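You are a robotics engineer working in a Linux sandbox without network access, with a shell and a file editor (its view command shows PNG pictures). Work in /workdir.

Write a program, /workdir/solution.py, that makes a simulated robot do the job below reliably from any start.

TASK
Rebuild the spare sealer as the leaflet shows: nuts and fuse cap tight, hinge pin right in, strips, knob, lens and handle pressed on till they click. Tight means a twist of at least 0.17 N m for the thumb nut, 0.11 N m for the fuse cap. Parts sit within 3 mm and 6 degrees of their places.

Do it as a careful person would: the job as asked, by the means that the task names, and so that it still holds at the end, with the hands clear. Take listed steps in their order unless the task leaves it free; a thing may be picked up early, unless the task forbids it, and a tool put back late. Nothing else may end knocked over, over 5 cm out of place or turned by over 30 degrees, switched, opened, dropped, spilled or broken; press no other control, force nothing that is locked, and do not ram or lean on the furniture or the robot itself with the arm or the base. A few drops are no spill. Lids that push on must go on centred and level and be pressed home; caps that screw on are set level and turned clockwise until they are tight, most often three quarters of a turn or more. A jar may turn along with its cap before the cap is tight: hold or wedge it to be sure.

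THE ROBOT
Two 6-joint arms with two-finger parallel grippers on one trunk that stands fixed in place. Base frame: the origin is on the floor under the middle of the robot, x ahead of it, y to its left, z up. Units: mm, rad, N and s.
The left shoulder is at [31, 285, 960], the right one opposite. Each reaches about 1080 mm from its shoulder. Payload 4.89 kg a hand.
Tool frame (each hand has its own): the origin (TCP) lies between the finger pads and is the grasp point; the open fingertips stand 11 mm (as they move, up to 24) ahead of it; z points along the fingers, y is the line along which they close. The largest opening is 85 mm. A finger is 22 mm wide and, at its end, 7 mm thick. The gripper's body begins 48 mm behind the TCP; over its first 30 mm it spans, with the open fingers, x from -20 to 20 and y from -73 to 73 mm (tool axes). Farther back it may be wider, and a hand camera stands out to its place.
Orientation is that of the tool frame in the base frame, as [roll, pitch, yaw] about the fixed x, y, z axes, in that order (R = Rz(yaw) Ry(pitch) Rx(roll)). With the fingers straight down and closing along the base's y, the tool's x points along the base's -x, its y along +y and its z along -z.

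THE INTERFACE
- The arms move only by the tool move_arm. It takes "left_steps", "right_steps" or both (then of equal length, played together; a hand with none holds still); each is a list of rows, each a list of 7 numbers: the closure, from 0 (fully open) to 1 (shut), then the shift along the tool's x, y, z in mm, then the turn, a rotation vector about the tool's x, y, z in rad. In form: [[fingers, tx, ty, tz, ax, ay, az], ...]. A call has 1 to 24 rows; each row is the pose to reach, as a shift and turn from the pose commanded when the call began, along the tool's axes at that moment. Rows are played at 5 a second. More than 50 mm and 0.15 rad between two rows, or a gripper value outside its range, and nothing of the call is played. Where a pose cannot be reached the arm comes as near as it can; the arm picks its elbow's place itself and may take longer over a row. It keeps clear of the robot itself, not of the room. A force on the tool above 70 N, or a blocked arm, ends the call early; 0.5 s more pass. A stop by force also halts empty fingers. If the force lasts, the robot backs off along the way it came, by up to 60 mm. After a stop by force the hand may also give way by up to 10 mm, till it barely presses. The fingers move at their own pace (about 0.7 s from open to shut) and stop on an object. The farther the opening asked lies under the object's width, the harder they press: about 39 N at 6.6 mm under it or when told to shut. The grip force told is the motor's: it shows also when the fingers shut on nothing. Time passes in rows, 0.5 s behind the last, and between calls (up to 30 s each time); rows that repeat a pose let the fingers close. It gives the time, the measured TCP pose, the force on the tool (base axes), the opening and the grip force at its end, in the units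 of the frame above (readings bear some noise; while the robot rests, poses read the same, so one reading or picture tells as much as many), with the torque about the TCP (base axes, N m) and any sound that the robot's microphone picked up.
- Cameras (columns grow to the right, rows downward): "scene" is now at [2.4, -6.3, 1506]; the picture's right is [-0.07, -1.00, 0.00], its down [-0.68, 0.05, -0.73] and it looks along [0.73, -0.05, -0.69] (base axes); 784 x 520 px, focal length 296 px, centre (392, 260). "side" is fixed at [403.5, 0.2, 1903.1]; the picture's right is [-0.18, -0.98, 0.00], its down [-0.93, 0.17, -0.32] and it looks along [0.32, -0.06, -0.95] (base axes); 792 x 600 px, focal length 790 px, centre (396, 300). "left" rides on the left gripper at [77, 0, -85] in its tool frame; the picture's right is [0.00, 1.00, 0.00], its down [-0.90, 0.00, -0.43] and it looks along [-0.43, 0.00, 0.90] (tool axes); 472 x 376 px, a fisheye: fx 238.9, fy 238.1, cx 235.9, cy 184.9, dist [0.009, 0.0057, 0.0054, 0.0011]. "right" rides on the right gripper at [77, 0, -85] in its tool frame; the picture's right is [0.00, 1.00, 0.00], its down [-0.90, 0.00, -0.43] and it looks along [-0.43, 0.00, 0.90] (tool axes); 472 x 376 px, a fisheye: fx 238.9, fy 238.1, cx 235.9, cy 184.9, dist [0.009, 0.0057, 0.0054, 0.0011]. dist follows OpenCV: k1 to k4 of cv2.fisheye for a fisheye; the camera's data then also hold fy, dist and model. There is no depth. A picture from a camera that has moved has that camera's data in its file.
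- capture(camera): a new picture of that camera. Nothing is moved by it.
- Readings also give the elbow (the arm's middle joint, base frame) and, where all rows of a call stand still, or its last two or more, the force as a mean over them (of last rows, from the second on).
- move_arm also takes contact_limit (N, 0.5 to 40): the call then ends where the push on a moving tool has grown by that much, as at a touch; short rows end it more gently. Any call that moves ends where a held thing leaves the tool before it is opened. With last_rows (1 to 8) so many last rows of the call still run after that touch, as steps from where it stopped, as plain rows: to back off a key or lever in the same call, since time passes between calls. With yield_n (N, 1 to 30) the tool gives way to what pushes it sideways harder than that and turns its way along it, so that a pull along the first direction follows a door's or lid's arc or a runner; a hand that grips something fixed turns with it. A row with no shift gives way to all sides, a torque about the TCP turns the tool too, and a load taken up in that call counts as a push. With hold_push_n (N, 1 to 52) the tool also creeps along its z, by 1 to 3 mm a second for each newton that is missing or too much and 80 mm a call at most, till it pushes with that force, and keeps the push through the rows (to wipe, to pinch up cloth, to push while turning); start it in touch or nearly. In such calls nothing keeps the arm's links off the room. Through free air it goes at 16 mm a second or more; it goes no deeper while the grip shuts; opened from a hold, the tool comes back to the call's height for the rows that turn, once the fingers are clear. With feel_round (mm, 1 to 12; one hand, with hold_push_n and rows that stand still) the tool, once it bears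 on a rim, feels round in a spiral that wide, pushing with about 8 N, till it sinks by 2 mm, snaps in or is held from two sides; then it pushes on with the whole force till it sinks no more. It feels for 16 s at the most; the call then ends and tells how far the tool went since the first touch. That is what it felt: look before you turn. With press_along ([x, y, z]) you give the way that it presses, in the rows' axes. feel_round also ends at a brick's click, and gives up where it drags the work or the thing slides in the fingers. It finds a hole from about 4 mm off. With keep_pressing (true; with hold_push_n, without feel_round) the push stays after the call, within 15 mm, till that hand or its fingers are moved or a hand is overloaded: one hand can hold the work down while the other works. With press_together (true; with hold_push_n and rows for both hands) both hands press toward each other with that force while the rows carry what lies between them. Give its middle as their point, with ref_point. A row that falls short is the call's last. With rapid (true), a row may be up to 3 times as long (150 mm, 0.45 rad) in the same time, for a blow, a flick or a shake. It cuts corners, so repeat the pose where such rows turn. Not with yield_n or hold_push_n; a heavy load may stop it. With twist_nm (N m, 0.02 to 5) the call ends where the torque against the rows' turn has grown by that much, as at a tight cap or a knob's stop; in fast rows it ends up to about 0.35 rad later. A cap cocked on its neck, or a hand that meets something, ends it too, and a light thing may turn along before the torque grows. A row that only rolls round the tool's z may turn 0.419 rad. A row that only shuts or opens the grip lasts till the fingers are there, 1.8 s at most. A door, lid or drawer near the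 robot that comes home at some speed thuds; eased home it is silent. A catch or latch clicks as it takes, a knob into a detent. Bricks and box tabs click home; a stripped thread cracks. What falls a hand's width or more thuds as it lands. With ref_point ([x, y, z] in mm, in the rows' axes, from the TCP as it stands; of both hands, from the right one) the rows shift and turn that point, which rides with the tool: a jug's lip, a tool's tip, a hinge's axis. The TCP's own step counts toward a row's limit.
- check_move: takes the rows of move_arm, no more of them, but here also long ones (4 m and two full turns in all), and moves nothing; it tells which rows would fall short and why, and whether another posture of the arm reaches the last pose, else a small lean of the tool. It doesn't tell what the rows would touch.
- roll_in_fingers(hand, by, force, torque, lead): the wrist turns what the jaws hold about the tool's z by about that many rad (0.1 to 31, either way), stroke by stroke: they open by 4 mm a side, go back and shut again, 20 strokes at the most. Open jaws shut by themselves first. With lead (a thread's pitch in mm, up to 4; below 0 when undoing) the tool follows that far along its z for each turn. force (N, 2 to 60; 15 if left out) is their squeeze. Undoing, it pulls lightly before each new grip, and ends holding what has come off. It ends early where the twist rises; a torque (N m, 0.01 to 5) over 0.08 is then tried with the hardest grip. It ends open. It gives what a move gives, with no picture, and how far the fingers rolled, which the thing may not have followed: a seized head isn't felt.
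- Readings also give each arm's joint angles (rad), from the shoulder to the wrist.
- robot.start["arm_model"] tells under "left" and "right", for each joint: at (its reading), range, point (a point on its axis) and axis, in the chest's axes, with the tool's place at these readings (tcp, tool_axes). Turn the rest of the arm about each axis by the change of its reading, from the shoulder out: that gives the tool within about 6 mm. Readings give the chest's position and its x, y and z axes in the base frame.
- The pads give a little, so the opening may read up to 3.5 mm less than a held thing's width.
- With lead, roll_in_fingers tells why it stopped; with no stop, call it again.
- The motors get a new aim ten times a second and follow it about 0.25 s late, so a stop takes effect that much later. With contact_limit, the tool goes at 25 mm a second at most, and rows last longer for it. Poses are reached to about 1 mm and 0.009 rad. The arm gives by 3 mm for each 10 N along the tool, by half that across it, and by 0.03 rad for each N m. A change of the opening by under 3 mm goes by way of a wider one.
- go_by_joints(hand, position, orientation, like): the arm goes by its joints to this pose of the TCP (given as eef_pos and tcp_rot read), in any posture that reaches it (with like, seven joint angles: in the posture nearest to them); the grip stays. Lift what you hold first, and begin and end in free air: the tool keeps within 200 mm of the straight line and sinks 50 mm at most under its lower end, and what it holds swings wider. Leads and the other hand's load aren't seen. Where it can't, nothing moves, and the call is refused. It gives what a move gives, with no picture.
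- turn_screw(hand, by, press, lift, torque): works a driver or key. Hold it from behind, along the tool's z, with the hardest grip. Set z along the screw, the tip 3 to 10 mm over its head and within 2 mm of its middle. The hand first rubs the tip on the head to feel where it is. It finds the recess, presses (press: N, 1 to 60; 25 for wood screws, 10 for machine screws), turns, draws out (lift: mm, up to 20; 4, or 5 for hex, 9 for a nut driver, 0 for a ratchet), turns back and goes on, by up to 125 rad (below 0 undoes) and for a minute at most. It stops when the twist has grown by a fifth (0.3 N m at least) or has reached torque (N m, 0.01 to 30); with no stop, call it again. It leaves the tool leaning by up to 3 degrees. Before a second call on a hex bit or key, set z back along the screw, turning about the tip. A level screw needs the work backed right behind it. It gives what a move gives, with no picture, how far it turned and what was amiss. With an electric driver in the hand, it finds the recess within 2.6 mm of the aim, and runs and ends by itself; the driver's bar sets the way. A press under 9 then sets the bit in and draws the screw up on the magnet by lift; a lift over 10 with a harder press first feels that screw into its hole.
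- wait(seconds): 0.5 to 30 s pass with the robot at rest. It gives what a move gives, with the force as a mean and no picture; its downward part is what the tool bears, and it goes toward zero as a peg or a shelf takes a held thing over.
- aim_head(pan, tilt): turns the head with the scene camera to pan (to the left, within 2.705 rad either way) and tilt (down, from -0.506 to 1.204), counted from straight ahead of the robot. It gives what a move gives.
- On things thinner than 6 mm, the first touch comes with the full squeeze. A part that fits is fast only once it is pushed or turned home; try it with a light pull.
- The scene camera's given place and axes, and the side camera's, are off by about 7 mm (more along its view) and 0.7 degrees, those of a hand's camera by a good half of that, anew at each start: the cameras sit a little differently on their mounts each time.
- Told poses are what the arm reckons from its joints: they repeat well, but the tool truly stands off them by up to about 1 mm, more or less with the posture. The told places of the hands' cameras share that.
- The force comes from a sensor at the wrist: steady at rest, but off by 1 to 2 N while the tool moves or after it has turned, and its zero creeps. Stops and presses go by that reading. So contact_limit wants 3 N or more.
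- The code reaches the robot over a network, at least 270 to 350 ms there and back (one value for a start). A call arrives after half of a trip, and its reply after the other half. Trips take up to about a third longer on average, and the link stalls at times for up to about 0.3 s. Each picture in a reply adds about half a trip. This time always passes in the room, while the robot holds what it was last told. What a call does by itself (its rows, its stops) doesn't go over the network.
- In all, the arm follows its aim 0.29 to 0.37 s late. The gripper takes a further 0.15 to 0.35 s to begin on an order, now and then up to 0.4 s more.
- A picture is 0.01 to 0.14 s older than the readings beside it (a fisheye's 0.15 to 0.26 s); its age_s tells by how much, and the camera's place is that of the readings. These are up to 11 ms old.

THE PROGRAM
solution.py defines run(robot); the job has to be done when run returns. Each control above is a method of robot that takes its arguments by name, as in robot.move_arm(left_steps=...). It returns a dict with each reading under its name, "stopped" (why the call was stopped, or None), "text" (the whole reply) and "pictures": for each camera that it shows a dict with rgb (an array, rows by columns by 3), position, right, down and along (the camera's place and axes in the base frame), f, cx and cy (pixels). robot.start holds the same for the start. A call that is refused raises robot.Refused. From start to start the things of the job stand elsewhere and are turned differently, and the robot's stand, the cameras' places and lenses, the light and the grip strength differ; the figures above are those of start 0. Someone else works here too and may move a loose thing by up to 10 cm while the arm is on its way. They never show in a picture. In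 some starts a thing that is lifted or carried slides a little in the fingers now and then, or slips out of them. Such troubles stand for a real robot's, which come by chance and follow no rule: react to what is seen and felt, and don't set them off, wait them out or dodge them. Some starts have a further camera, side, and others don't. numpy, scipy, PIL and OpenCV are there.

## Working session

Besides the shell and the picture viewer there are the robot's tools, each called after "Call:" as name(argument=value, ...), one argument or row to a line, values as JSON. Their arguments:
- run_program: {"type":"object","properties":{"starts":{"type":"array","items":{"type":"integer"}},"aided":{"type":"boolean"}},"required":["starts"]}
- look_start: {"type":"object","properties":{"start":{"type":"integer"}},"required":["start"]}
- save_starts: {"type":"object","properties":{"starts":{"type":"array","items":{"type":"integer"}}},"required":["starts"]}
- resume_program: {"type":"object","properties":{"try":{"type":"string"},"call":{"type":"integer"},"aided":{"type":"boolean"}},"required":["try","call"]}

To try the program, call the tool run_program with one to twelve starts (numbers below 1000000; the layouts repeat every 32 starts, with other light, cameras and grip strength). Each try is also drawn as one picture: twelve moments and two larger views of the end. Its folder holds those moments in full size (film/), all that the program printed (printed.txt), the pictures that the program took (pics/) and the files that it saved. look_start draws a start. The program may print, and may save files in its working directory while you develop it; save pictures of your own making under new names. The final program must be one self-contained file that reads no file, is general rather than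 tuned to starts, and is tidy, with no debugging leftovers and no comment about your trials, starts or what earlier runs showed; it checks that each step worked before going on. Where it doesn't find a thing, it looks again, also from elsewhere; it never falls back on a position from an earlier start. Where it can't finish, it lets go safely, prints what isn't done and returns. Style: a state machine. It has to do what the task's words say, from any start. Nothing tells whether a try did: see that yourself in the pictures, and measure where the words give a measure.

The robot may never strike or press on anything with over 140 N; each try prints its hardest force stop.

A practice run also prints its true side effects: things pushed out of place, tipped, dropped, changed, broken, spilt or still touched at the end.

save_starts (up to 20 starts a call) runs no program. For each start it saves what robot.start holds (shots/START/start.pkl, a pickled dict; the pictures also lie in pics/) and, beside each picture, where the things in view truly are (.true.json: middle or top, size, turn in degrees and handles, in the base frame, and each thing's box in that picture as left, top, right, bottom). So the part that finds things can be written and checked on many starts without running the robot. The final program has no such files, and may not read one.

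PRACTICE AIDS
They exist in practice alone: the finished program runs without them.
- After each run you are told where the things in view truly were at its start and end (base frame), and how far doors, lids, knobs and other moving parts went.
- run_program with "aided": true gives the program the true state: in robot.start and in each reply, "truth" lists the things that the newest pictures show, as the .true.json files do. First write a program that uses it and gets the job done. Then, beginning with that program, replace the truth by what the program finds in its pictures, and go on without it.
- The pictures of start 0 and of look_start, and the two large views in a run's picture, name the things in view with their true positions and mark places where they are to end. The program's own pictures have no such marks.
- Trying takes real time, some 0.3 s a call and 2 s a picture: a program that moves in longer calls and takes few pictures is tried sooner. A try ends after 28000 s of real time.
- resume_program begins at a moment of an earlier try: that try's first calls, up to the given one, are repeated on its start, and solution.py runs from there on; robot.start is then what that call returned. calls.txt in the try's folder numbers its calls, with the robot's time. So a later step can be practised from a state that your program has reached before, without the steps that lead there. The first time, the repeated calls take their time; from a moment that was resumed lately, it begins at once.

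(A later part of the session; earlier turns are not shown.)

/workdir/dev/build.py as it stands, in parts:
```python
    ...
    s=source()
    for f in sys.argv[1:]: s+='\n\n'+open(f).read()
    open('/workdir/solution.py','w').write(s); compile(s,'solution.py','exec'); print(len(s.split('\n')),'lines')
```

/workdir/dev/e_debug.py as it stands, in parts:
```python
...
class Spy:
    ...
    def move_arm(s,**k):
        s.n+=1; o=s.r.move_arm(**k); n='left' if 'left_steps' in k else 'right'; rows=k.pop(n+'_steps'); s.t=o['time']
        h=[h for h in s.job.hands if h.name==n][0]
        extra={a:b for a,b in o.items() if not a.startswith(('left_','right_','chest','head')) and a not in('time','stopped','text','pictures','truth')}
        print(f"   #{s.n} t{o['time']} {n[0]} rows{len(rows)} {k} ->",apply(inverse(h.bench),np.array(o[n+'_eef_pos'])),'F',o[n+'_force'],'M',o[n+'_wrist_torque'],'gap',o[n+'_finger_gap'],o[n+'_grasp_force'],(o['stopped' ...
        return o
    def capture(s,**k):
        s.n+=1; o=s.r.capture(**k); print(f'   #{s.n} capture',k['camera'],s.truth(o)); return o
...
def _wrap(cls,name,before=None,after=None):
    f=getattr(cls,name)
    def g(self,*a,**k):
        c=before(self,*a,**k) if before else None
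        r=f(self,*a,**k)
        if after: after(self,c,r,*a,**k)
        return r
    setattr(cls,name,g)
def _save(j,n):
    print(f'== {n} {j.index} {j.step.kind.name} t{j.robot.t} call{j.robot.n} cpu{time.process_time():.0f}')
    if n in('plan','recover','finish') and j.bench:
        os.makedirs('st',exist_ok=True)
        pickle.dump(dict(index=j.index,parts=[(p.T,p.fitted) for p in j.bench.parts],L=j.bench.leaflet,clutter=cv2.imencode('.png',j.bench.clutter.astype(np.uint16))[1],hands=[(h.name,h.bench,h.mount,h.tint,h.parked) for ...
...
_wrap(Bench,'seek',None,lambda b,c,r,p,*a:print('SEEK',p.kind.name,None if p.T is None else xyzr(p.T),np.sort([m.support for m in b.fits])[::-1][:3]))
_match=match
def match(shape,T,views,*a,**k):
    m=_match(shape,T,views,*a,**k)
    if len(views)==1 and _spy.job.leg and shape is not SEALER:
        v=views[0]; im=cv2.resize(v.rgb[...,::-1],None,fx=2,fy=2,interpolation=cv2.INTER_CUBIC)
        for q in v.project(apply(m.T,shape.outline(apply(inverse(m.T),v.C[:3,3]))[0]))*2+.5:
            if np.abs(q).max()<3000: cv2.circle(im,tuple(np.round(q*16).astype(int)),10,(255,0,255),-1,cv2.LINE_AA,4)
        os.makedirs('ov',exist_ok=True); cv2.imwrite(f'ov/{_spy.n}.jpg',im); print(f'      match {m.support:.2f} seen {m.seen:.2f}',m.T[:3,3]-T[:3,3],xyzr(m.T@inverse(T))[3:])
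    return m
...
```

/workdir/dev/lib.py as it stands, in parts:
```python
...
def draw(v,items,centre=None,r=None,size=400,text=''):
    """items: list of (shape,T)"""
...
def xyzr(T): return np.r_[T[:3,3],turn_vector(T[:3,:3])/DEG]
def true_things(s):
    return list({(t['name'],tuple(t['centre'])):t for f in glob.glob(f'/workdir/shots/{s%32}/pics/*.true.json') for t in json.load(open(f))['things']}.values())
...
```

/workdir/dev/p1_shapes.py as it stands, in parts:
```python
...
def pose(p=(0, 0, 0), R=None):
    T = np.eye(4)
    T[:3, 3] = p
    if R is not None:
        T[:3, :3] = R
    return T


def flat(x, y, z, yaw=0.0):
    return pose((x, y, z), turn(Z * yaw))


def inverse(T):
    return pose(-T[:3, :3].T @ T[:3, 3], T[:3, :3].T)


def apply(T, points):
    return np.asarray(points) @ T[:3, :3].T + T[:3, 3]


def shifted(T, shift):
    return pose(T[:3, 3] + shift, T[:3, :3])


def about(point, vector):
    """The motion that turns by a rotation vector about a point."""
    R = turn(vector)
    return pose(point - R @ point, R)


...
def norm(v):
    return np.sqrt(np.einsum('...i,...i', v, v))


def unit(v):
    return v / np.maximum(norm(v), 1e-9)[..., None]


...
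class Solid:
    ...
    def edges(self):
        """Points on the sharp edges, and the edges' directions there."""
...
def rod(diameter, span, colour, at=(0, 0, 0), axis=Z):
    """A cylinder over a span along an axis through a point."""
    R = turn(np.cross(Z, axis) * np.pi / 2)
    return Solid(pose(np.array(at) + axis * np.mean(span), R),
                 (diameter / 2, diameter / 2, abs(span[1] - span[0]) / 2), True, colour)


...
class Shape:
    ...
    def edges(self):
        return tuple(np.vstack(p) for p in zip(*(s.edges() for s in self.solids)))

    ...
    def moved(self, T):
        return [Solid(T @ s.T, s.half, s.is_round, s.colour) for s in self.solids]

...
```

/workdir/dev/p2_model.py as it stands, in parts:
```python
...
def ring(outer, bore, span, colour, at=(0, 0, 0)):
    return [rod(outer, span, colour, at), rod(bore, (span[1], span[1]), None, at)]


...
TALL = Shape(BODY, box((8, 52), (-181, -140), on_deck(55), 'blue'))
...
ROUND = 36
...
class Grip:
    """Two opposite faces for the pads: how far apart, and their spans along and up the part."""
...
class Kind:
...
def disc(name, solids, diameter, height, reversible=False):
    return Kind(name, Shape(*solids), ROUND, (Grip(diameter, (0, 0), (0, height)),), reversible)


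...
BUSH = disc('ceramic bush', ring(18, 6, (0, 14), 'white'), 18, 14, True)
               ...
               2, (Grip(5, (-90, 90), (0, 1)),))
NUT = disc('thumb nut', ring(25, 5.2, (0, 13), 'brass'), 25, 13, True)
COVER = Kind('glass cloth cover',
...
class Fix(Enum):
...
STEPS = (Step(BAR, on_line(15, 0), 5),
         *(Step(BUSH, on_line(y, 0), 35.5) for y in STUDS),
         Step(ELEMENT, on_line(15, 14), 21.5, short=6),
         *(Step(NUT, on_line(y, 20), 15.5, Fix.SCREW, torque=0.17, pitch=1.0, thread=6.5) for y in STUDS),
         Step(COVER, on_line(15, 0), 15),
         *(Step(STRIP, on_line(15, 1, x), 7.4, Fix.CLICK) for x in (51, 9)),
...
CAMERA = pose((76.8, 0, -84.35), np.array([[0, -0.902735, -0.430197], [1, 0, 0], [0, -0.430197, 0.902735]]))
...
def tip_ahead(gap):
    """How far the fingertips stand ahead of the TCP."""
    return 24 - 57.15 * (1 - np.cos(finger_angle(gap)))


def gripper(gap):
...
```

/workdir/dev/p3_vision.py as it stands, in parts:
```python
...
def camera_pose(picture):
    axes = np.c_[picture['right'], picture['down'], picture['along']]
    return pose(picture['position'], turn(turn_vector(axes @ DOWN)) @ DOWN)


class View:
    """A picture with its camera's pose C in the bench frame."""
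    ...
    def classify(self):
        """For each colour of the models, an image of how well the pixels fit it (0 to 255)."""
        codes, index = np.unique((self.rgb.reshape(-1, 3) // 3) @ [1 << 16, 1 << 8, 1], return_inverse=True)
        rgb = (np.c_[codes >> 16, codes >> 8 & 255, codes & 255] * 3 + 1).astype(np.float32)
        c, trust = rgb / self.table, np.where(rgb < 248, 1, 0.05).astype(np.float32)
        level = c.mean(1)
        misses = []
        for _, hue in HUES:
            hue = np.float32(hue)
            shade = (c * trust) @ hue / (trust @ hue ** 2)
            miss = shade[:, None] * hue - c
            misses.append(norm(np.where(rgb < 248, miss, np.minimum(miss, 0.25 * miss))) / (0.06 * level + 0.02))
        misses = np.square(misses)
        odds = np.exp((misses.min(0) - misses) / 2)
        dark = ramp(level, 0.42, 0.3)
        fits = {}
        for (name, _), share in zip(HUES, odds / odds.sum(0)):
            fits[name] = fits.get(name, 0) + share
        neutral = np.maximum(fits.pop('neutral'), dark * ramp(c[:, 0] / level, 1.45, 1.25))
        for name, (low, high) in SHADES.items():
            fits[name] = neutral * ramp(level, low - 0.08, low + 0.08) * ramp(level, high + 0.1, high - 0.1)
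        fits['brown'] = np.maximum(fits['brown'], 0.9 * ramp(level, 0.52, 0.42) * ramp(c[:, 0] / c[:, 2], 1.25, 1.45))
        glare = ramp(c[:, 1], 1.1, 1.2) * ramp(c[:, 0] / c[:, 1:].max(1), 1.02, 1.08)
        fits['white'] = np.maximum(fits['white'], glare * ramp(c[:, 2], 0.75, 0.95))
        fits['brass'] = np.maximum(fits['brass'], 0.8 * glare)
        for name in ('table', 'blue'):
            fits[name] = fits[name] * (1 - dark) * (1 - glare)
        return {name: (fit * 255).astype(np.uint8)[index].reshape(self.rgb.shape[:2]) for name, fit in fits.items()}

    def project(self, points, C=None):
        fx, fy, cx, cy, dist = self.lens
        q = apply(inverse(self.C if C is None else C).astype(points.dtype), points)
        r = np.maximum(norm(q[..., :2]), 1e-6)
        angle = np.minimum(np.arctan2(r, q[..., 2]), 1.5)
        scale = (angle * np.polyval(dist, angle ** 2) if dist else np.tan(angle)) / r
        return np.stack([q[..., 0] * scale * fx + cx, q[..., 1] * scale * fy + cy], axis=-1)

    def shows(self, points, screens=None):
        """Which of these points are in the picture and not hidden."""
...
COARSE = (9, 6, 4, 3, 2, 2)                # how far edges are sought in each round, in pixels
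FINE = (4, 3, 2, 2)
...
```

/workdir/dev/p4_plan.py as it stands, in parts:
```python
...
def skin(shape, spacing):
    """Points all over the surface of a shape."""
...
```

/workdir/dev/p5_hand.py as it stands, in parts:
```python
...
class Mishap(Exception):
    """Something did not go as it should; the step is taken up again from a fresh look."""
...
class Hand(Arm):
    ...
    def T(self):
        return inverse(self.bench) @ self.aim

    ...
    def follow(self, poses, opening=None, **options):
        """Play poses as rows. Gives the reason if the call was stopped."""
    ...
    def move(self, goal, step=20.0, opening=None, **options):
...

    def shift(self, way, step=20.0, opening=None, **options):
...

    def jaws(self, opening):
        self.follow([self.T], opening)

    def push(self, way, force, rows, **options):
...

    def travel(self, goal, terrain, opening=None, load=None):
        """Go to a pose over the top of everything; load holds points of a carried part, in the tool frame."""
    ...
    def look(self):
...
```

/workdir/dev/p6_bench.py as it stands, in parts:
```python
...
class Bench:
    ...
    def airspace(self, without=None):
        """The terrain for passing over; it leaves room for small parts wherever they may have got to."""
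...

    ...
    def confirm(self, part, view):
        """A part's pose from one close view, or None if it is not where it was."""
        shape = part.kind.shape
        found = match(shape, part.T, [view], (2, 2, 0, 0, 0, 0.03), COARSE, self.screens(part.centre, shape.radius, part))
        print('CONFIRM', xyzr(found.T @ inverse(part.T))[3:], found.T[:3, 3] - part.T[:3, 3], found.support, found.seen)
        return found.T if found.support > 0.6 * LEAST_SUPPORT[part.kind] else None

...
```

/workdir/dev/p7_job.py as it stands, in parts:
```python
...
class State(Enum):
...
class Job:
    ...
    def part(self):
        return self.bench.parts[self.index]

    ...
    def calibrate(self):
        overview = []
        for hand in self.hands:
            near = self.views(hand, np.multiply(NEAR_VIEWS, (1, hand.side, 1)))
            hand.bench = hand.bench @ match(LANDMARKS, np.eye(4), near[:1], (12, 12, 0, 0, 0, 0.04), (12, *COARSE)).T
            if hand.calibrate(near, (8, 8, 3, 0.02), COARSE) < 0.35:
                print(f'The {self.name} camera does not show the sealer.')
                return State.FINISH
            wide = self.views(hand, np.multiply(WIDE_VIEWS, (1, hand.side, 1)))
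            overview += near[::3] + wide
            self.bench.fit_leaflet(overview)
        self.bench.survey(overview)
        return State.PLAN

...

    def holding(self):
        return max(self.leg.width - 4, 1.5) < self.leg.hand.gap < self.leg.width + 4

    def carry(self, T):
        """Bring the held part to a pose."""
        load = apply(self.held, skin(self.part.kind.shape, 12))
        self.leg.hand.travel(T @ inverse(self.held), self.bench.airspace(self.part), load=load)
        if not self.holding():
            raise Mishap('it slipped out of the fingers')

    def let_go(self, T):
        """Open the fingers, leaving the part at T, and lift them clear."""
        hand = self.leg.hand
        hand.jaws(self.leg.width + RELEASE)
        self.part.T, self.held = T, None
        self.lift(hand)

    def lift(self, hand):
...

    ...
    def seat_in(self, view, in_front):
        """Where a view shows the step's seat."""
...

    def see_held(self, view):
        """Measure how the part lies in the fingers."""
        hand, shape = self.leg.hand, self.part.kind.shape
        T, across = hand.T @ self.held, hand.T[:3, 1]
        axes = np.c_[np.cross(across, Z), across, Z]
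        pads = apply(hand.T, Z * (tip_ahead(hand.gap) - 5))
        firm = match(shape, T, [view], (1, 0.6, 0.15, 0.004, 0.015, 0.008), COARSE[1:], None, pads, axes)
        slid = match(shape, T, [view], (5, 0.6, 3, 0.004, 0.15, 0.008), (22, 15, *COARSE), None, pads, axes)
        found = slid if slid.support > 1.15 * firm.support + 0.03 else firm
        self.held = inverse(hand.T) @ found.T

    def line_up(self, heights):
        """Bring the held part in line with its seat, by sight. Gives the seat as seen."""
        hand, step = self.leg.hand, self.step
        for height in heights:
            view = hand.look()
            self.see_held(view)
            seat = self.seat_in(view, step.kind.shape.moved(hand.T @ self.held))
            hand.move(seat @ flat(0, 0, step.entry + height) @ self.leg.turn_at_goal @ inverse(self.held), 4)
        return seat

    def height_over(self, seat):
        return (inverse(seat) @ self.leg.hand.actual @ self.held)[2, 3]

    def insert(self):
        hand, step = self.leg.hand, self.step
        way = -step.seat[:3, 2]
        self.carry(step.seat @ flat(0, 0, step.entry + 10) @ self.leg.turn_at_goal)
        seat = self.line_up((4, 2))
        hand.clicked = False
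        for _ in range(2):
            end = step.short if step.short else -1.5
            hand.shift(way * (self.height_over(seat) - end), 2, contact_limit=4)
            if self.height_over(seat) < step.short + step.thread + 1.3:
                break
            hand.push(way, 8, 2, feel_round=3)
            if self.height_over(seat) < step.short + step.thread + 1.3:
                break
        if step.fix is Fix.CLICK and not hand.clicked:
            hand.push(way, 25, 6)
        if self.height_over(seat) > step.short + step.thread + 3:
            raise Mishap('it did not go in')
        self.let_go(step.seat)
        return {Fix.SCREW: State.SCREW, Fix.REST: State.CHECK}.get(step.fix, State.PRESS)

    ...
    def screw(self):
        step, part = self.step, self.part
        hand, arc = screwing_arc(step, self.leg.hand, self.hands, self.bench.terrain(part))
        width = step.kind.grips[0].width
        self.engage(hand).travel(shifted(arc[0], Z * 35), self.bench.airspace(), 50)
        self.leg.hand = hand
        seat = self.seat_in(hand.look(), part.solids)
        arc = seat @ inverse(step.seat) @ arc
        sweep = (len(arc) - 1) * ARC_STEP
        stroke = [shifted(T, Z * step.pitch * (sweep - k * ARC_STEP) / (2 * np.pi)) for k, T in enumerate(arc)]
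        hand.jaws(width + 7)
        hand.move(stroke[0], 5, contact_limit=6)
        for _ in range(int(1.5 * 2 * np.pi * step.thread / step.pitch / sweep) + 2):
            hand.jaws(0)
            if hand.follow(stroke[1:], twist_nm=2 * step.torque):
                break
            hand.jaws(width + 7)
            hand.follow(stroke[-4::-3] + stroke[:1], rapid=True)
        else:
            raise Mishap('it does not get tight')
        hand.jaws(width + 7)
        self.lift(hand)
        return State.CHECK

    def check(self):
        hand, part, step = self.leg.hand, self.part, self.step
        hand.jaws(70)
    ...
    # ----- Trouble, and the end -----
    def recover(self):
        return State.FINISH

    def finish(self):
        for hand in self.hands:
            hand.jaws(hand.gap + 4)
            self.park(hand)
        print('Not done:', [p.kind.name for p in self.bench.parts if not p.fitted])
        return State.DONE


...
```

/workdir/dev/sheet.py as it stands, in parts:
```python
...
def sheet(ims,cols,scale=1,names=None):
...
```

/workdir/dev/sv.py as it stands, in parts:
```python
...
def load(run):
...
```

View /workdir/v/a.png

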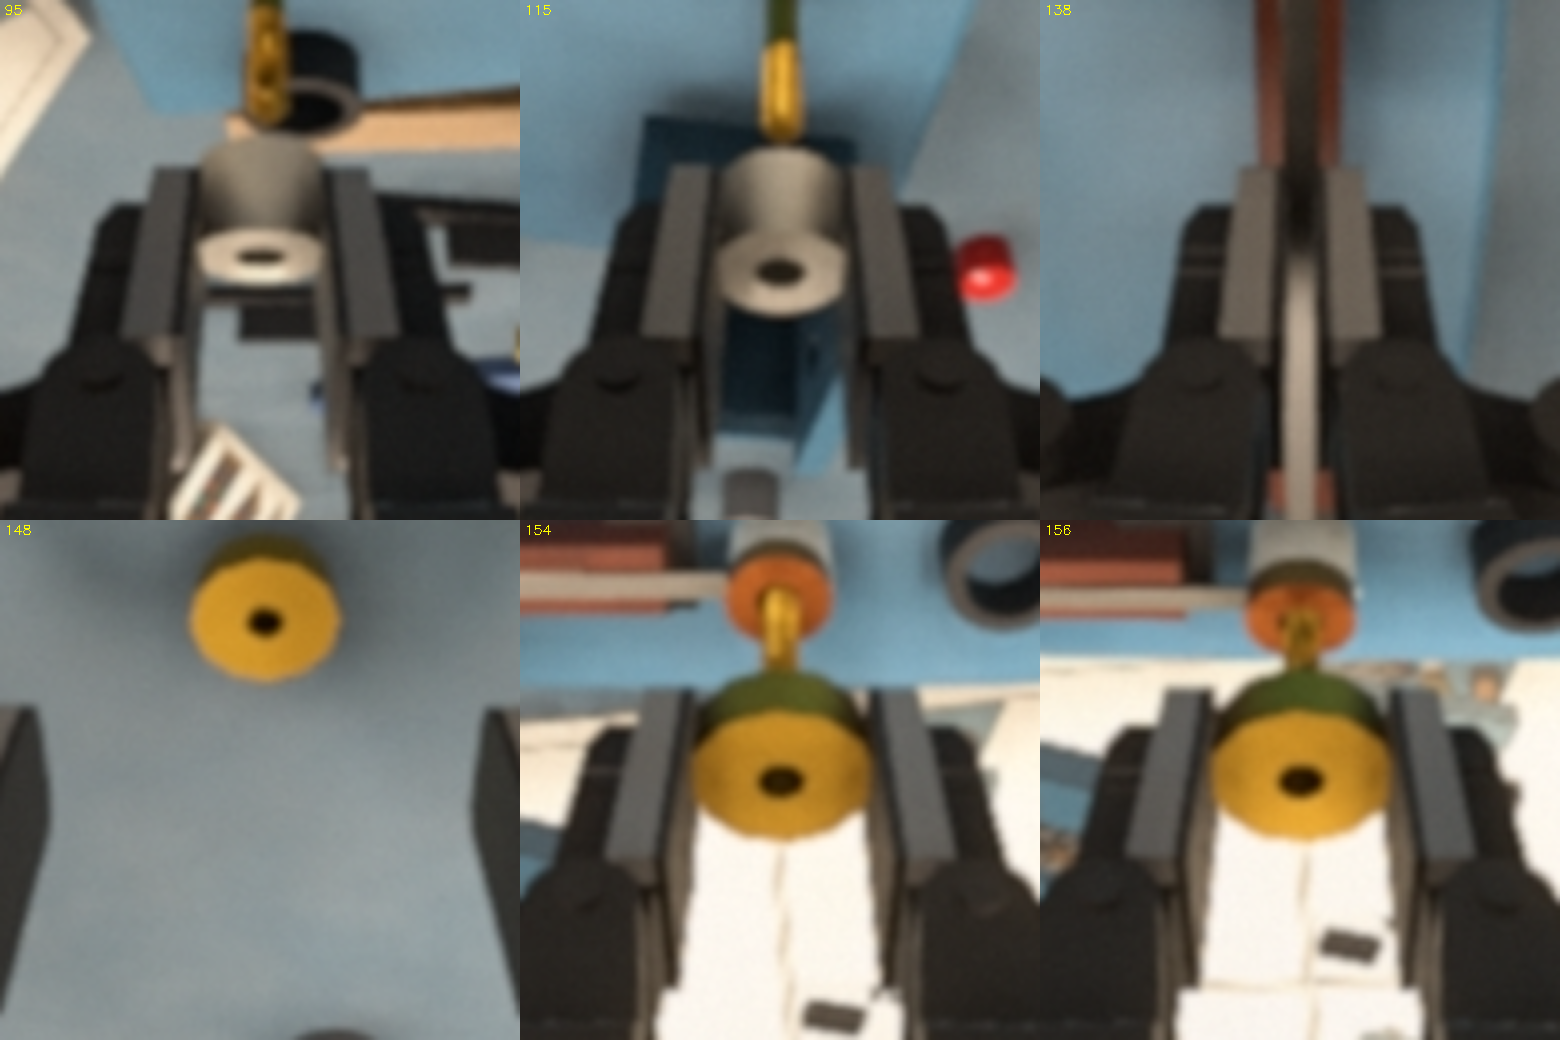

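```bash
cd /workdir && cat runs/010_start7/pics/154_left.json; cat >> dev/lib.py <<'E'
def load_pic(run,n):
    f=glob.glob(f'{run}/pics/{n:03d}_[lr]*.png')[0]; p=json.load(open(f[:-4]+'.json')); p['rgb']=cv2.imread(f)[...,::-1].copy(); return p,('left' if 'left' in f.split('/')[-1] else 'right')
def mkview(p,B,M,gap,tint): return View(p,inverse(B)@camera_pose(p)@M,Shape(*gripper(min(gap,85)).moved(inverse(CAMERA@M))[:14]),tint)
E
ls runs/010_start7/st
```

```text
{"position": [803.8, 324.4, 937.7], "right": [0.0035, 1.0, 0.0035], "down": [0.8363, -0.0048, 0.5484], "along": [0.5484, 0.0009, -0.8363], "f": 238.9, "cx": 235.9, "cy": 184.9, "fy": 238.1, "dist": [0.009, 0.0057, 0.0054, 0.0011], "model": "fisheye", "age_s": 0.241}101.pkl
117.pkl
195.pkl
51.pkl
67.pkl
83.pkl
```

```bash
cd /workdir/dev && cat > /tmp/a.py <<'E'
import sys; sys.path.insert(0,'/workdir/dev')
from lib import *
run='/workdir/runs/010_start7'
d=pickle.load(open(run+'/st/117.pkl','rb')); n,B,M,ti,_=d['hands'][0]
ims=[]
for k,gap in ((95,16.7),(115,16.7),(138,5),(148,60),(154,24.3)):
    p,_=load_pic(run,k); v=mkview(p,B,M,gap,ti); print(k,v.table,ti,v.tint)
    for c in ('brass','white'):
        a=v.likeness[c]*(v.clear>127)+(v.clear<128)*np.uint8(60)
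        ims.append(cv2.resize(cv2.cvtColor(a[170:300,171:301],cv2.COLOR_GRAY2BGR),None,fx=2,fy=2))
cv2.imwrite('/workdir/v/a.png',sheet(ims[::2]+ims[1::2],5,1,['']*10))
E
python3 /tmp/a.py
```

```text
95 [137. 146. 146.] 0.06407881 0.06362565
115 [124. 134. 135.] 0.06407881 0.08499324
138 [103. 109. 110.] 0.06407881 0.065751426
148 [129. 137. 138.] 0.06407881 0.06744131
154 [151. 161. 161.] 0.06407881 0.06412453
```

View /workdir/v/a.png

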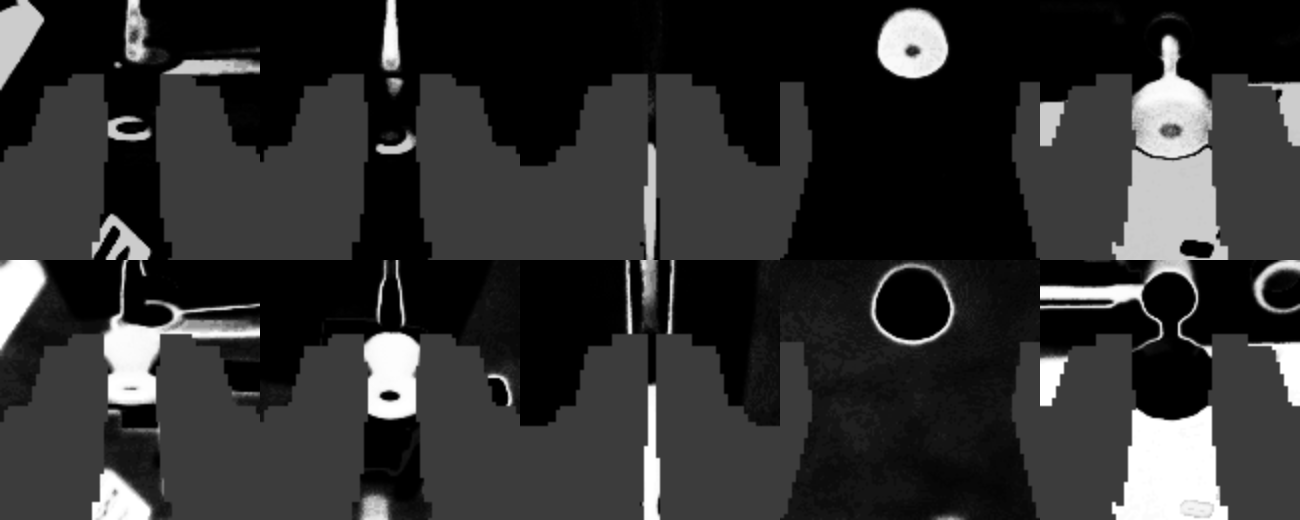

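```bash
cd /workdir/dev && cat > /tmp/a.py <<'E'
import sys; sys.path.insert(0,'/workdir/dev')
from lib import *
seen=set()
for t in true_things(0):
    if t['name'] not in seen: seen.add(t['name']); print({k:v for k,v in t.items() if k!='box'})
run='/workdir/runs/010_start7'
d=pickle.load(open(run+'/st/117.pkl','rb')); n,B,M,ti,_=d['hands'][0]; print(xyzr(M))
ims=[]
for k,gap,kind,P in ((95,16.7,BUSH,(30.8,136,95)),(115,16.7,BUSH,(30.2,-105.7,97.5)),(148,60,NUT,(-84.5,-351,0)),(154,24.3,NUT,(29.8,135.1,97.3))):
    p,_=load_pic(run,k); v=mkview(p,B,M,gap,ti)
    m=match(kind.shape,flat(*P),[v],(2,2,0,0,0,0),COARSE); print(m.T[:3,3],m.support)
    ims.append(draw(v,[(kind.shape,m.T)],size=390))
cv2.imwrite('/workdir/v/a.png',sheet(ims,4,1,['']*10))
E
python3 /tmp/a.py
```

```text
{'name': 'ceramic bush', 'centre': [885.0, -496.0, 747.0], 'size': [18.0, 18.0, 14.0], 'yaw': -21.0, 'tilt': 0, 'foot_top_z': [740.0, 754.0]}
{'name': 'insulating bar', 'centre': [769.0, -331.0, 749.0], 'size': [200.0, 14.0, 14.0], 'yaw': -101.0, 'tilt': 86, 'foot_top_z': [740.0, 758.0]}
{'name': 'heating element', 'centre': [694.0, -111.0, 757.0], 'size': [258.0, 18.0, 6.0], 'yaw': -88.0, 'tilt': 4, 'foot_top_z': [746.0, 768.0]}
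{'name': 'glass cloth cover', 'centre': [837.0, 164.0, 749.0], 'size': [170.0, 60.0, 17.0], 'yaw': 5.0, 'tilt': 0, 'foot_top_z': [740.0, 757.0]}
{'name': 'timer module', 'centre': [783.0, 271.0, 757.0], 'size': [44.0, 37.0, 35.0], 'yaw': 180.0, 'tilt': 0, 'foot_top_z': [740.0, 775.0]}
{'name': 'cartridge fuse', 'centre': [675.0, -366.0, 759.0], 'size': [10.0, 10.0, 38.0], 'yaw': -90.0, 'tilt': 0, 'foot_top_z': [740.0, 778.0]}
{'name': 'rubber buffer', 'centre': [838.0, -371.0, 761.0], 'size': [16.0, 16.0, 42.0], 'yaw': 0.0, 'tilt': 0, 'foot_top_z': [740.0, 782.0]}
{'name': 'spare sealer arm', 'centre': [650.0, -112.0, 776.0], 'size': [367.0, 30.0, 52.0], 'yaw': -90.0, 'tilt': 0, 'foot_top_z': [750.0, 802.0]}
{'name': 'hinge pin', 'centre': [661.0, -440.0, 756.0], 'size': [16.0, 61.0, 16.0], 'yaw': -87.0, 'tilt': 19, 'foot_top_z': [738.0, 773.0]}
{'name': 'thumb nut', 'centre': [1060.0, -359.0, 746.0], 'size': [25.0, 25.0, 13.0], 'yaw': 96.0, 'tilt': 0, 'foot_top_z': [740.0, 753.0]}
{'name': 'clamp strip', 'centre': [840.0, 225.0, 753.0], 'size': [160.0, 14.0, 27.0], 'yaw': 0.0, 'tilt': 0, 'foot_top_z': [740.0, 767.0]}
{'name': 'timer knob', 'centre': [721.0, -493.0, 749.0], 'size': [23.0, 23.0, 18.0], 'yaw': 157.0, 'tilt': 0, 'foot_top_z': [740.0, 758.0]}
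{'name': 'fuse cap', 'centre': [815.0, -497.0, 754.0], 'size': [28.0, 28.0, 28.0], 'yaw': 40.0, 'tilt': 0, 'foot_top_z': [740.0, 768.0]}
[ 0.3   0.23 -3.72 -0.01 -0.16 -0.03]
[ 30.42 134.82  95.  ] 0.6149497410868124
[  30.13 -106.45   97.5 ] 0.7158355969324377
[ -84.41 -350.99    0.  ] 0.5377089271667258
[ 34.36 134.9   97.3 ] 0.41874317879243306
```

View /workdir/v/a.png

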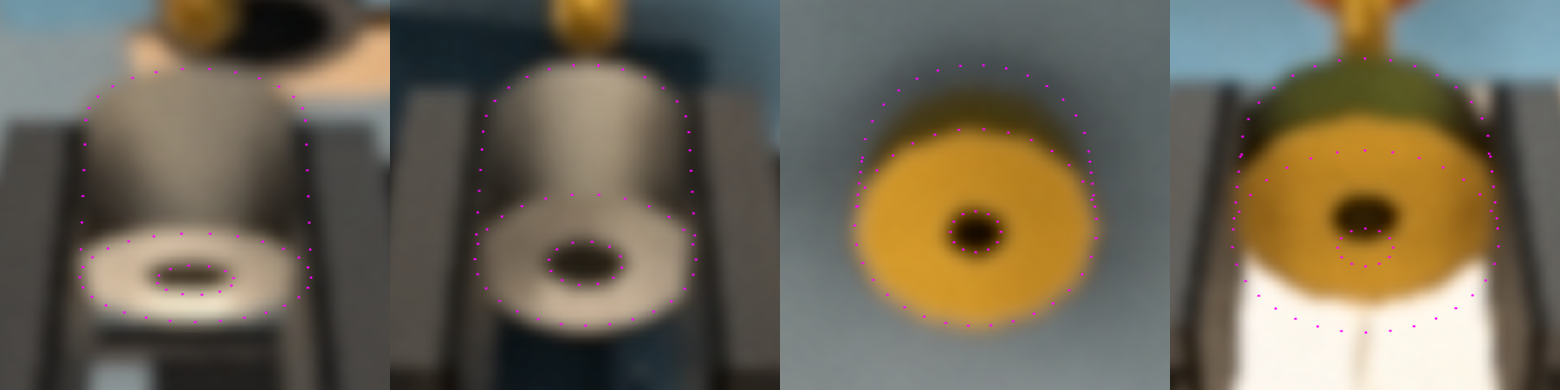

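```bash
cd /workdir/dev && sed -n 1,30p /tmp/t10.py; ls /tmp/b*.pkl; cat > /tmp/a.py <<'E'
import sys; sys.path.insert(0,'/workdir/dev')
from lib import *
run='/workdir/runs/010_start7'
d=pickle.load(open(run+'/st/51.pkl','rb')); H={h[0]:h[1:4] for h in d['hands']}
vs=[]
for f in sorted(glob.glob(run+'/pics/*_[lr]*.png')):
    k=int(f.split('/')[-1][:3])
    if k==0 or k>150: continue
    p,h=load_pic(run,k); B,M,ti=H[h]; vs.append(mkview(p,B,M,60,ti))
ims=[]
for i in (4,5,9,10,12,13,14,16,17,11):
    T=d['parts'][i][0]; kind=STEPS[i].kind; c=apply(T,kind.shape.middle)
    def sc(v):
        r=v.C[:3,3]-c; return norm(r)*(0.35+abs(r[2])/norm(r)) +1e4*(not v.shows(np.array([c]),TALL)[0])
    for v in sorted(vs,key=sc)[:2]:
        m=match(kind.shape,T,[v],(1,1,0,0,0,0),FINE)
        ims.append(draw(v,[(kind.shape,m.T)],size=300,text=f'{kind.name} {m.support:.2f}'))
cv2.imwrite('/workdir/v/a.png',sheet(ims,5,1,['']*30))
E
python3 /tmp/a.py
```

```text
import sys; sys.path.insert(0,'/workdir/dev')
from lib import *
co=pickle.load(open('/workdir/dev/coarse.pkl','rb'))
def world(s):
    if os.path.exists(f'/tmp/b{s}.pkl') and s!=9:
        Ts,L,cl,B=pickle.load(open(f'/tmp/b{s}.pkl','rb')); b=Bench(L); b.clutter=cl
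        for p,T in zip(b.parts,Ts): p.T=T
        return b,B
    S,L=co[s]; tt=true_things(s)
    B={9:flat(745,-476.5,740,-45*DEG),13:flat(723.7,497.8,740,45*DEG)}.get(s,flat(863.3,round((S[1,3]+10)/50)*50-10,740))
    b=Bench(L if abs(L[2,3])<100 else inverse(B)@L); b.clutter=pickle.load(open('/tmp/b12.pkl','rb'))[2]
    for p in b.parts:
        t=next((t for t in tt if t['name']==p.kind.name),None)
        if t is None: continue
        tt.remove(t); c=apply(inverse(B),np.array(t['centre'],float)); yaw=[v for k,v in t.items() if 'turn' in k or 'yaw' in k][0]*DEG-yaw_of(B)
        T=flat(0,0,0,yaw+(np.pi/2 if p.kind in(TIMER,PIN) else 0))
        if p.kind is PIN: T=T@flat(0,0,0,np.pi)@pose(R=turn(Y*86*DEG))
        p.T=shifted(T,c-apply(T,p.kind.shape.middle))
    return b,B
if __name__=='__main__':
  for s in map(int,sys.argv[1:]):
    b,B=world(s); arms=[Arm(n,B) for n in('right','left')]; t0=time.time(); print(s,int(B[1,3]),end=' ')
    for st,p in zip(STEPS,b.parts):
        if p.T is not None:
            ter=Terrain(b.heights(p)); txt=''; show=False
            for _ in range(3):
                sts=[T for T in upright_stances(p.kind) if T[2,3]<5]
                leg,last=plan(st,p.T,arms,ter,sts[::max(1,len(sts)//8)])
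                if leg is None: txt+='NONE'; show=True; break
                txt+=f"{leg.hand.name[0]}{leg.cost:.0f}@{np.arccos(np.clip(-(p.T@leg.turn_at_source@leg.hold)[2,2],-1,1))/DEG:.0f}"+('' if leg.source.play==12 else f'p{leg.source.play}')
/tmp/b0.pkl
/tmp/b11.pkl
/tmp/b12.pkl
/tmp/b21.pkl
/tmp/b22.pkl
/tmp/b24.pkl
/tmp/b25.pkl
/tmp/b26.pkl
/tmp/b5.pkl
/tmp/b7.pkl
/tmp/b9.pkl
```

View /workdir/v/a.png

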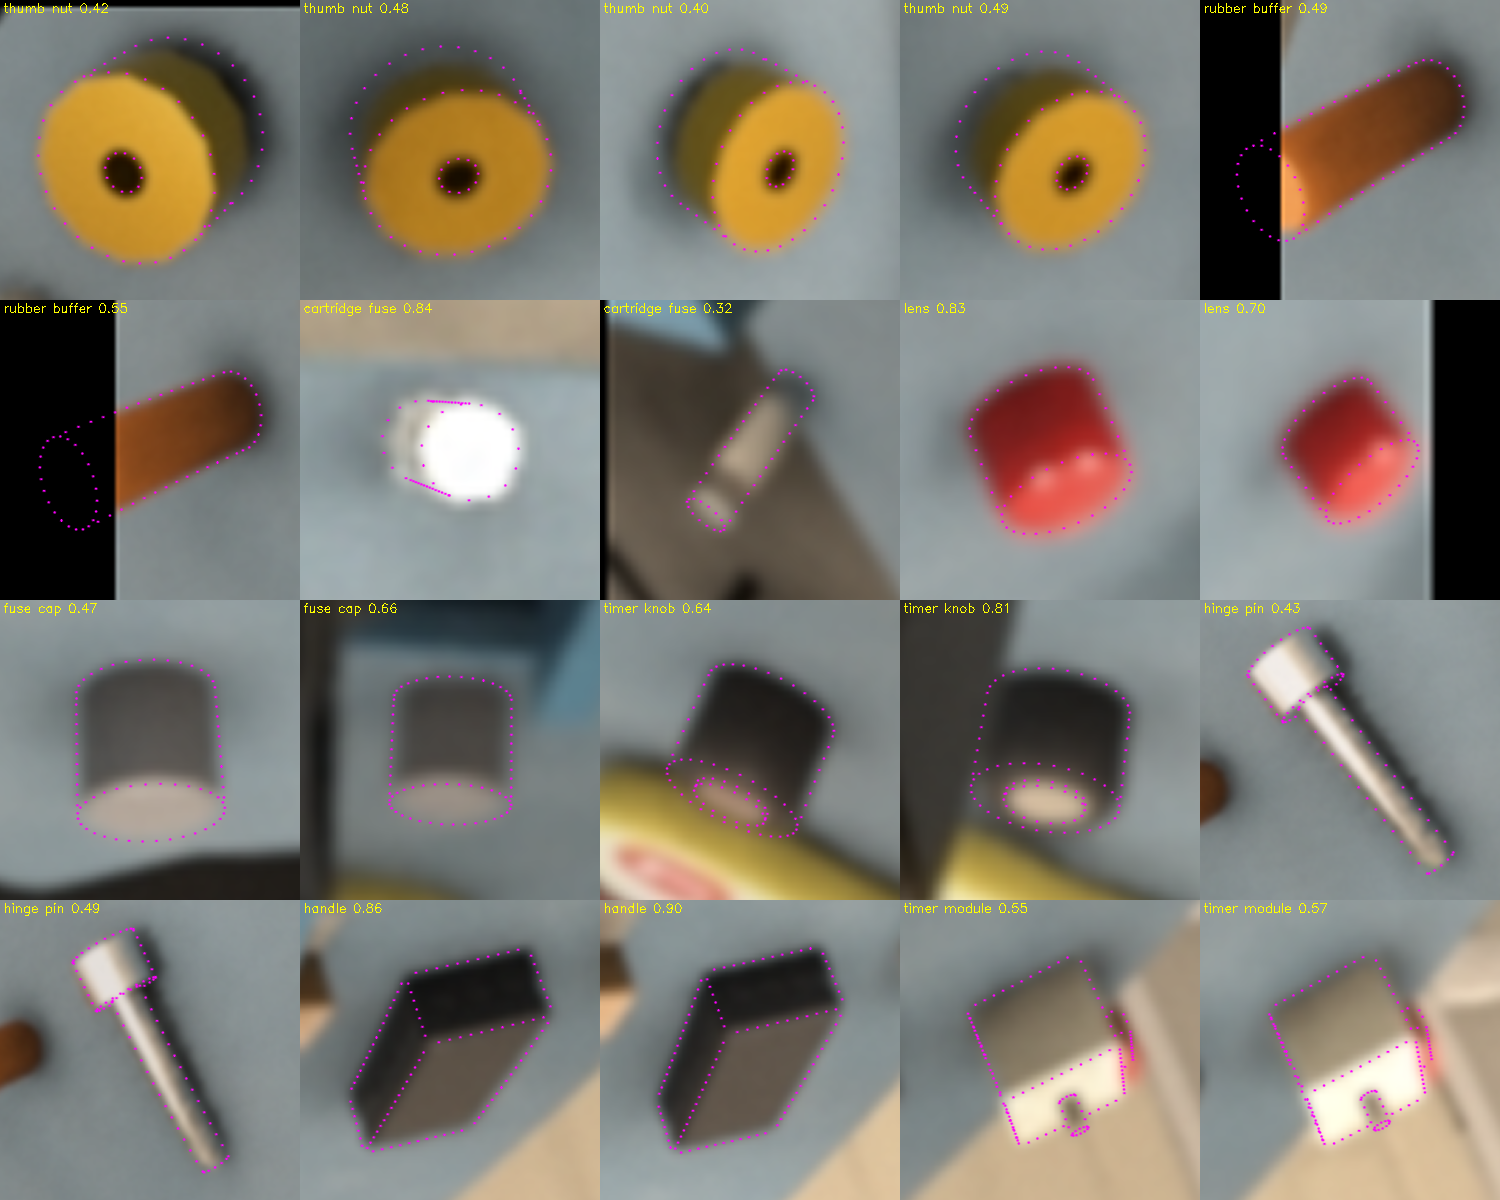

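```bash
cd /workdir/dev && cat > rep.py <<'E'
def rep(f,*pairs):
    f='/workdir/dev/'+f; s=open(f).read()
    for a,b in zip(pairs[::2],pairs[1::2]):
        if isinstance(a,tuple):
            assert s.count(a[0])==1,(s.count(a[0]),a[0]); i=s.index(a[0]); j=s.index(a[1],i+1) if a[1] else len(s); s=s[:i]+b+s[j:]
        else:
            assert s.count(a)==1,(s.count(a),a); s=s.replace(a,b)
    open(f,'w').write(s)
E
cat > /tmp/e.py <<'E'
import sys; sys.path.insert(0,'/workdir/dev')
from rep import rep
rep('p2_model.py',"NUT = disc('thumb nut', ring(25, 5.2, (0, 13), 'brass'), 25, 13, True)",
"""NUT = Kind('thumb nut', Shape(*ring(24.7, 5.6, (4, 13), 'brass'), rod(13, (0, 4), 'brass')),
           ROUND, (Grip(25, (0, 0), (4, 13)),))""")
rep('p3_vision.py',"0.8 * glare)","0.55 * glare)")
rep('p5_hand.py',"    def jaws(self, opening):",'''    def settle(self, goal):
        """Go to a pose nearby, and make good what the arm misses it by."""
        self.move(goal, 4, contact_limit=8)
        for _ in range(3):
            miss = (goal - self.actual)[:3, 3]
            if norm(miss) > 0.3:
                self.shift(miss, contact_limit=8)

    def jaws(self, opening):''')
rep('p7_job.py',("    def see_held(self, view):","    def height_over"),'''    def see_held(self, view):
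        """Measure how the part lies in the fingers; it may have slid between the pads."""
        hand, shape = self.leg.hand, self.part.kind.shape
        T, across = hand.T @ self.held, hand.T[:3, 1]
        pads = apply(hand.T, Z * (tip_ahead(hand.gap) - 5))
        sight = unit(pads - view.C[:3, 3])
        axes = np.c_[np.cross(across, sight), across, sight]
        firm = match(shape, T, [view], (0.7, 0.4, 0.2, 0.004, 0.01, 0.004), FINE, None, pads, axes)
        trials = [match(shape, shifted(T, a * axes[:, 0]), [view], (4, 0.4, 1, 0.004, 0.05, 0.004), (15, *COARSE),
                        None, pads, axes) for a in (0, 6, -6)]
        slid = max(trials, key=lambda m: m.support)
        corners = shape.edges[0]
        moved = norm(view.project(apply(slid.T, corners)) - view.project(apply(T, corners))).mean()
        found = slid if moved > 2.5 and slid.support > 1.2 * firm.support + 0.05 else firm
        self.held = inverse(hand.T) @ found.T

    def line_up(self, heights):
        """Bring the held part in line with its seat, by sight. Gives the seat as seen."""
        hand, step = self.leg.hand, self.step
        for height in heights:
            view = hand.look()
            self.see_held(view)
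            seat = self.seat_in(view, step.kind.shape.moved(hand.T @ self.held))
            hand.settle(seat @ flat(0, 0, step.entry + height) @ self.leg.turn_at_goal @ inverse(self.held))
            self.check_grip()
        return seat

''',
("    def holding(self):","    def let_go"),'''    def holding(self):
        return max(self.leg.width - 4, 1.5) < self.leg.hand.gap < self.leg.width + 4

    def check_grip(self):
        if not self.holding():
            raise Mishap('it slipped out of the fingers')

    def carry(self, T):
        """Bring the held part to a pose."""
        load = apply(self.held, skin(self.part.kind.shape, 12))
        self.leg.hand.travel(T @ inverse(self.held), self.bench.airspace(self.part), load=load)
        self.check_grip()

''',
("        for _ in range(2):\n            end =","        self.let_go(step.seat)"),'''        rest = step.short + step.thread
        hand.shift(way * (self.height_over(seat) - (step.short or -2)), 2, contact_limit=4)
        for _ in range(3):
            self.check_grip()
            before = self.height_over(seat)
            if before < rest + 1.3:
                break
            hand.push(way, 8, 2, feel_round=3)
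            if self.height_over(seat) > before - 1:
                break
        if step.fix is Fix.CLICK and not hand.clicked:
            hand.push(way, 25, 6)
        self.check_grip()
        if self.height_over(seat) > rest + 3:
            raise Mishap('it did not go in')
''',
("        hand.move(stroke[0], 5, contact_limit=6)","        hand.jaws(width + 7)\n        self.lift"),'''        hand.move(stroke[0], 5, contact_limit=6)
        for _ in range(int(1.5 * 2 * np.pi * step.thread / step.pitch / sweep) + 2):
            hand.jaws(width - 3.5)
            if hand.follow(stroke[2::2], twist_nm=1.5 * step.torque, rapid=True):
                break
            hand.jaws(width + 7)
            hand.follow(stroke[-4::-3] + stroke[:1], rapid=True)
        else:
            raise Mishap('it does not get tight')
        for under, twist in ((3.5, 0.25), (5, 0.35), (7, 0.5)):
            hand.jaws(width + 7)
            hand.follow([about(seat[:3, 3], Z * 0.1 * k) @ hand.T for k in (1, 2, 3, 4)])
            hand.jaws(width - under)
            hand.follow([about(seat[:3, 3], -Z * 0.02 * k) @ hand.T for k in range(1, 21)], twist_nm=twist)
''',
"""    def recover(self):
        return State.FINISH
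""","""    def recover(self):
        if self.leg:
            hand = self.leg.hand
            hand.jaws(hand.gap + 6)
            self.lift(hand)
        if self.index == len(STEPS) - 1:
            return State.FINISH
        self.index, self.mishaps = self.index + 1, 0
        return State.PLAN
""","{self.name} camera","{hand.name} camera")
rep('p6_bench.py',"        print('CONFIRM', xyzr(found.T @ inverse(part.T))[3:], found.T[:3, 3] - part.T[:3, 3], found.support, found.seen)\n","")
rep('e_debug.py',("        extra={a:b","        return o\n    def capture"),'''        extra={a[-12:]:b for a,b in o.items() if not a.startswith(('left_','right_','chest','head')) and a not in('time','stopped','text','pictures','truth') and 'joints allow' not in a}
        opt=' '.join(f'{a[:5]}{b}' for a,b in k.items() if a not in('press_along','rapid'))
        for w in ('click','crack','thud','sound'):
            if w in o['text'] and w not in s.__dict__: s.__dict__[w]=1; print('TEXT',o['text'][max(o['text'].index(w)-80,0):][:200].replace('\\n',' | '))
        print(f"   #{s.n} t{o['time']:.0f} {n[0]}{len(rows)} {opt} >",apply(inverse(h.bench),np.array(o[n+'_eef_pos'])).round(1),'F',*o[n+'_force'],'M',*o[n+'_wrist_torque'],'g',o[n+'_finger_gap'],o[n+'_grasp_force'],(o['stopped'] or '').replace('stopped in ','').replace(f' ({n} hand)','')[:48],extra or '','REACH' if 'out of reach' in o['text'] else '')
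''',
"_match=match\n",'''def _look(h,aim,v):
    print('      aim miss',(h.aim-aim)[:3,3],xyzr(h.aim@inverse(aim))[3:]) if _spy.job.leg else None
_wrap(Hand,'look',lambda h:h.aim,_look)
_wrap(View,'__init__',None,lambda v,c,r,p,*a,**k:setattr(v,'pic',p))
def _keep(h,c,v):
    j=_spy.job; os.makedirs('vw',exist_ok=True); p={a:b for a,b in v.pic.items() if a!='rgb'}; p['png']=cv2.imencode('.png',np.asarray(v.pic['rgb'],np.uint8))[1]; v.n=_spy.n
    pickle.dump(dict(p=p,hand=h.name,B=h.bench,M=h.mount,gap=h.gap,tint=h.tint,T=h.T,held=j.held,index=j.index,state=_spy.state,parts=[(q.T,q.fitted) for q in j.bench.parts]),open(f'vw/{_spy.n}.pkl','wb'))
_wrap(Hand,'look',None,_keep)
_match=match
''',"def _save(j,n):\n","def _save(j,n):\n    j.robot.state=n\n")
rep('lib.py',"def load_pic(run,n):",'''def vw(run,n):
    d=pickle.load(open(glob.glob(f'/workdir/runs/{run}/vw/{n}.pkl')[0],'rb')); d['p']['rgb']=cv2.imdecode(d['p']['png'],1)
    return mkview(d['p'],d['B'],d['M'],d['gap'],d['tint']),d
def load_pic(run,n):''')
rep('build.py',"    for f in sys.argv[1:]: s+='\\n\\n'+open(f).read()\n","    for f in sys.argv[1:]: s=s+'\\n\\n'+open(f).read() if f.endswith('.py') else s.replace('RESUME=None',f\"RESUME='/workdir/runs/{f}.pkl'\")\n")
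E
python3 /tmp/e.py && cd /workdir && python3 dev/build.py dev/e_debug.py
```

```text
1780 lines
```

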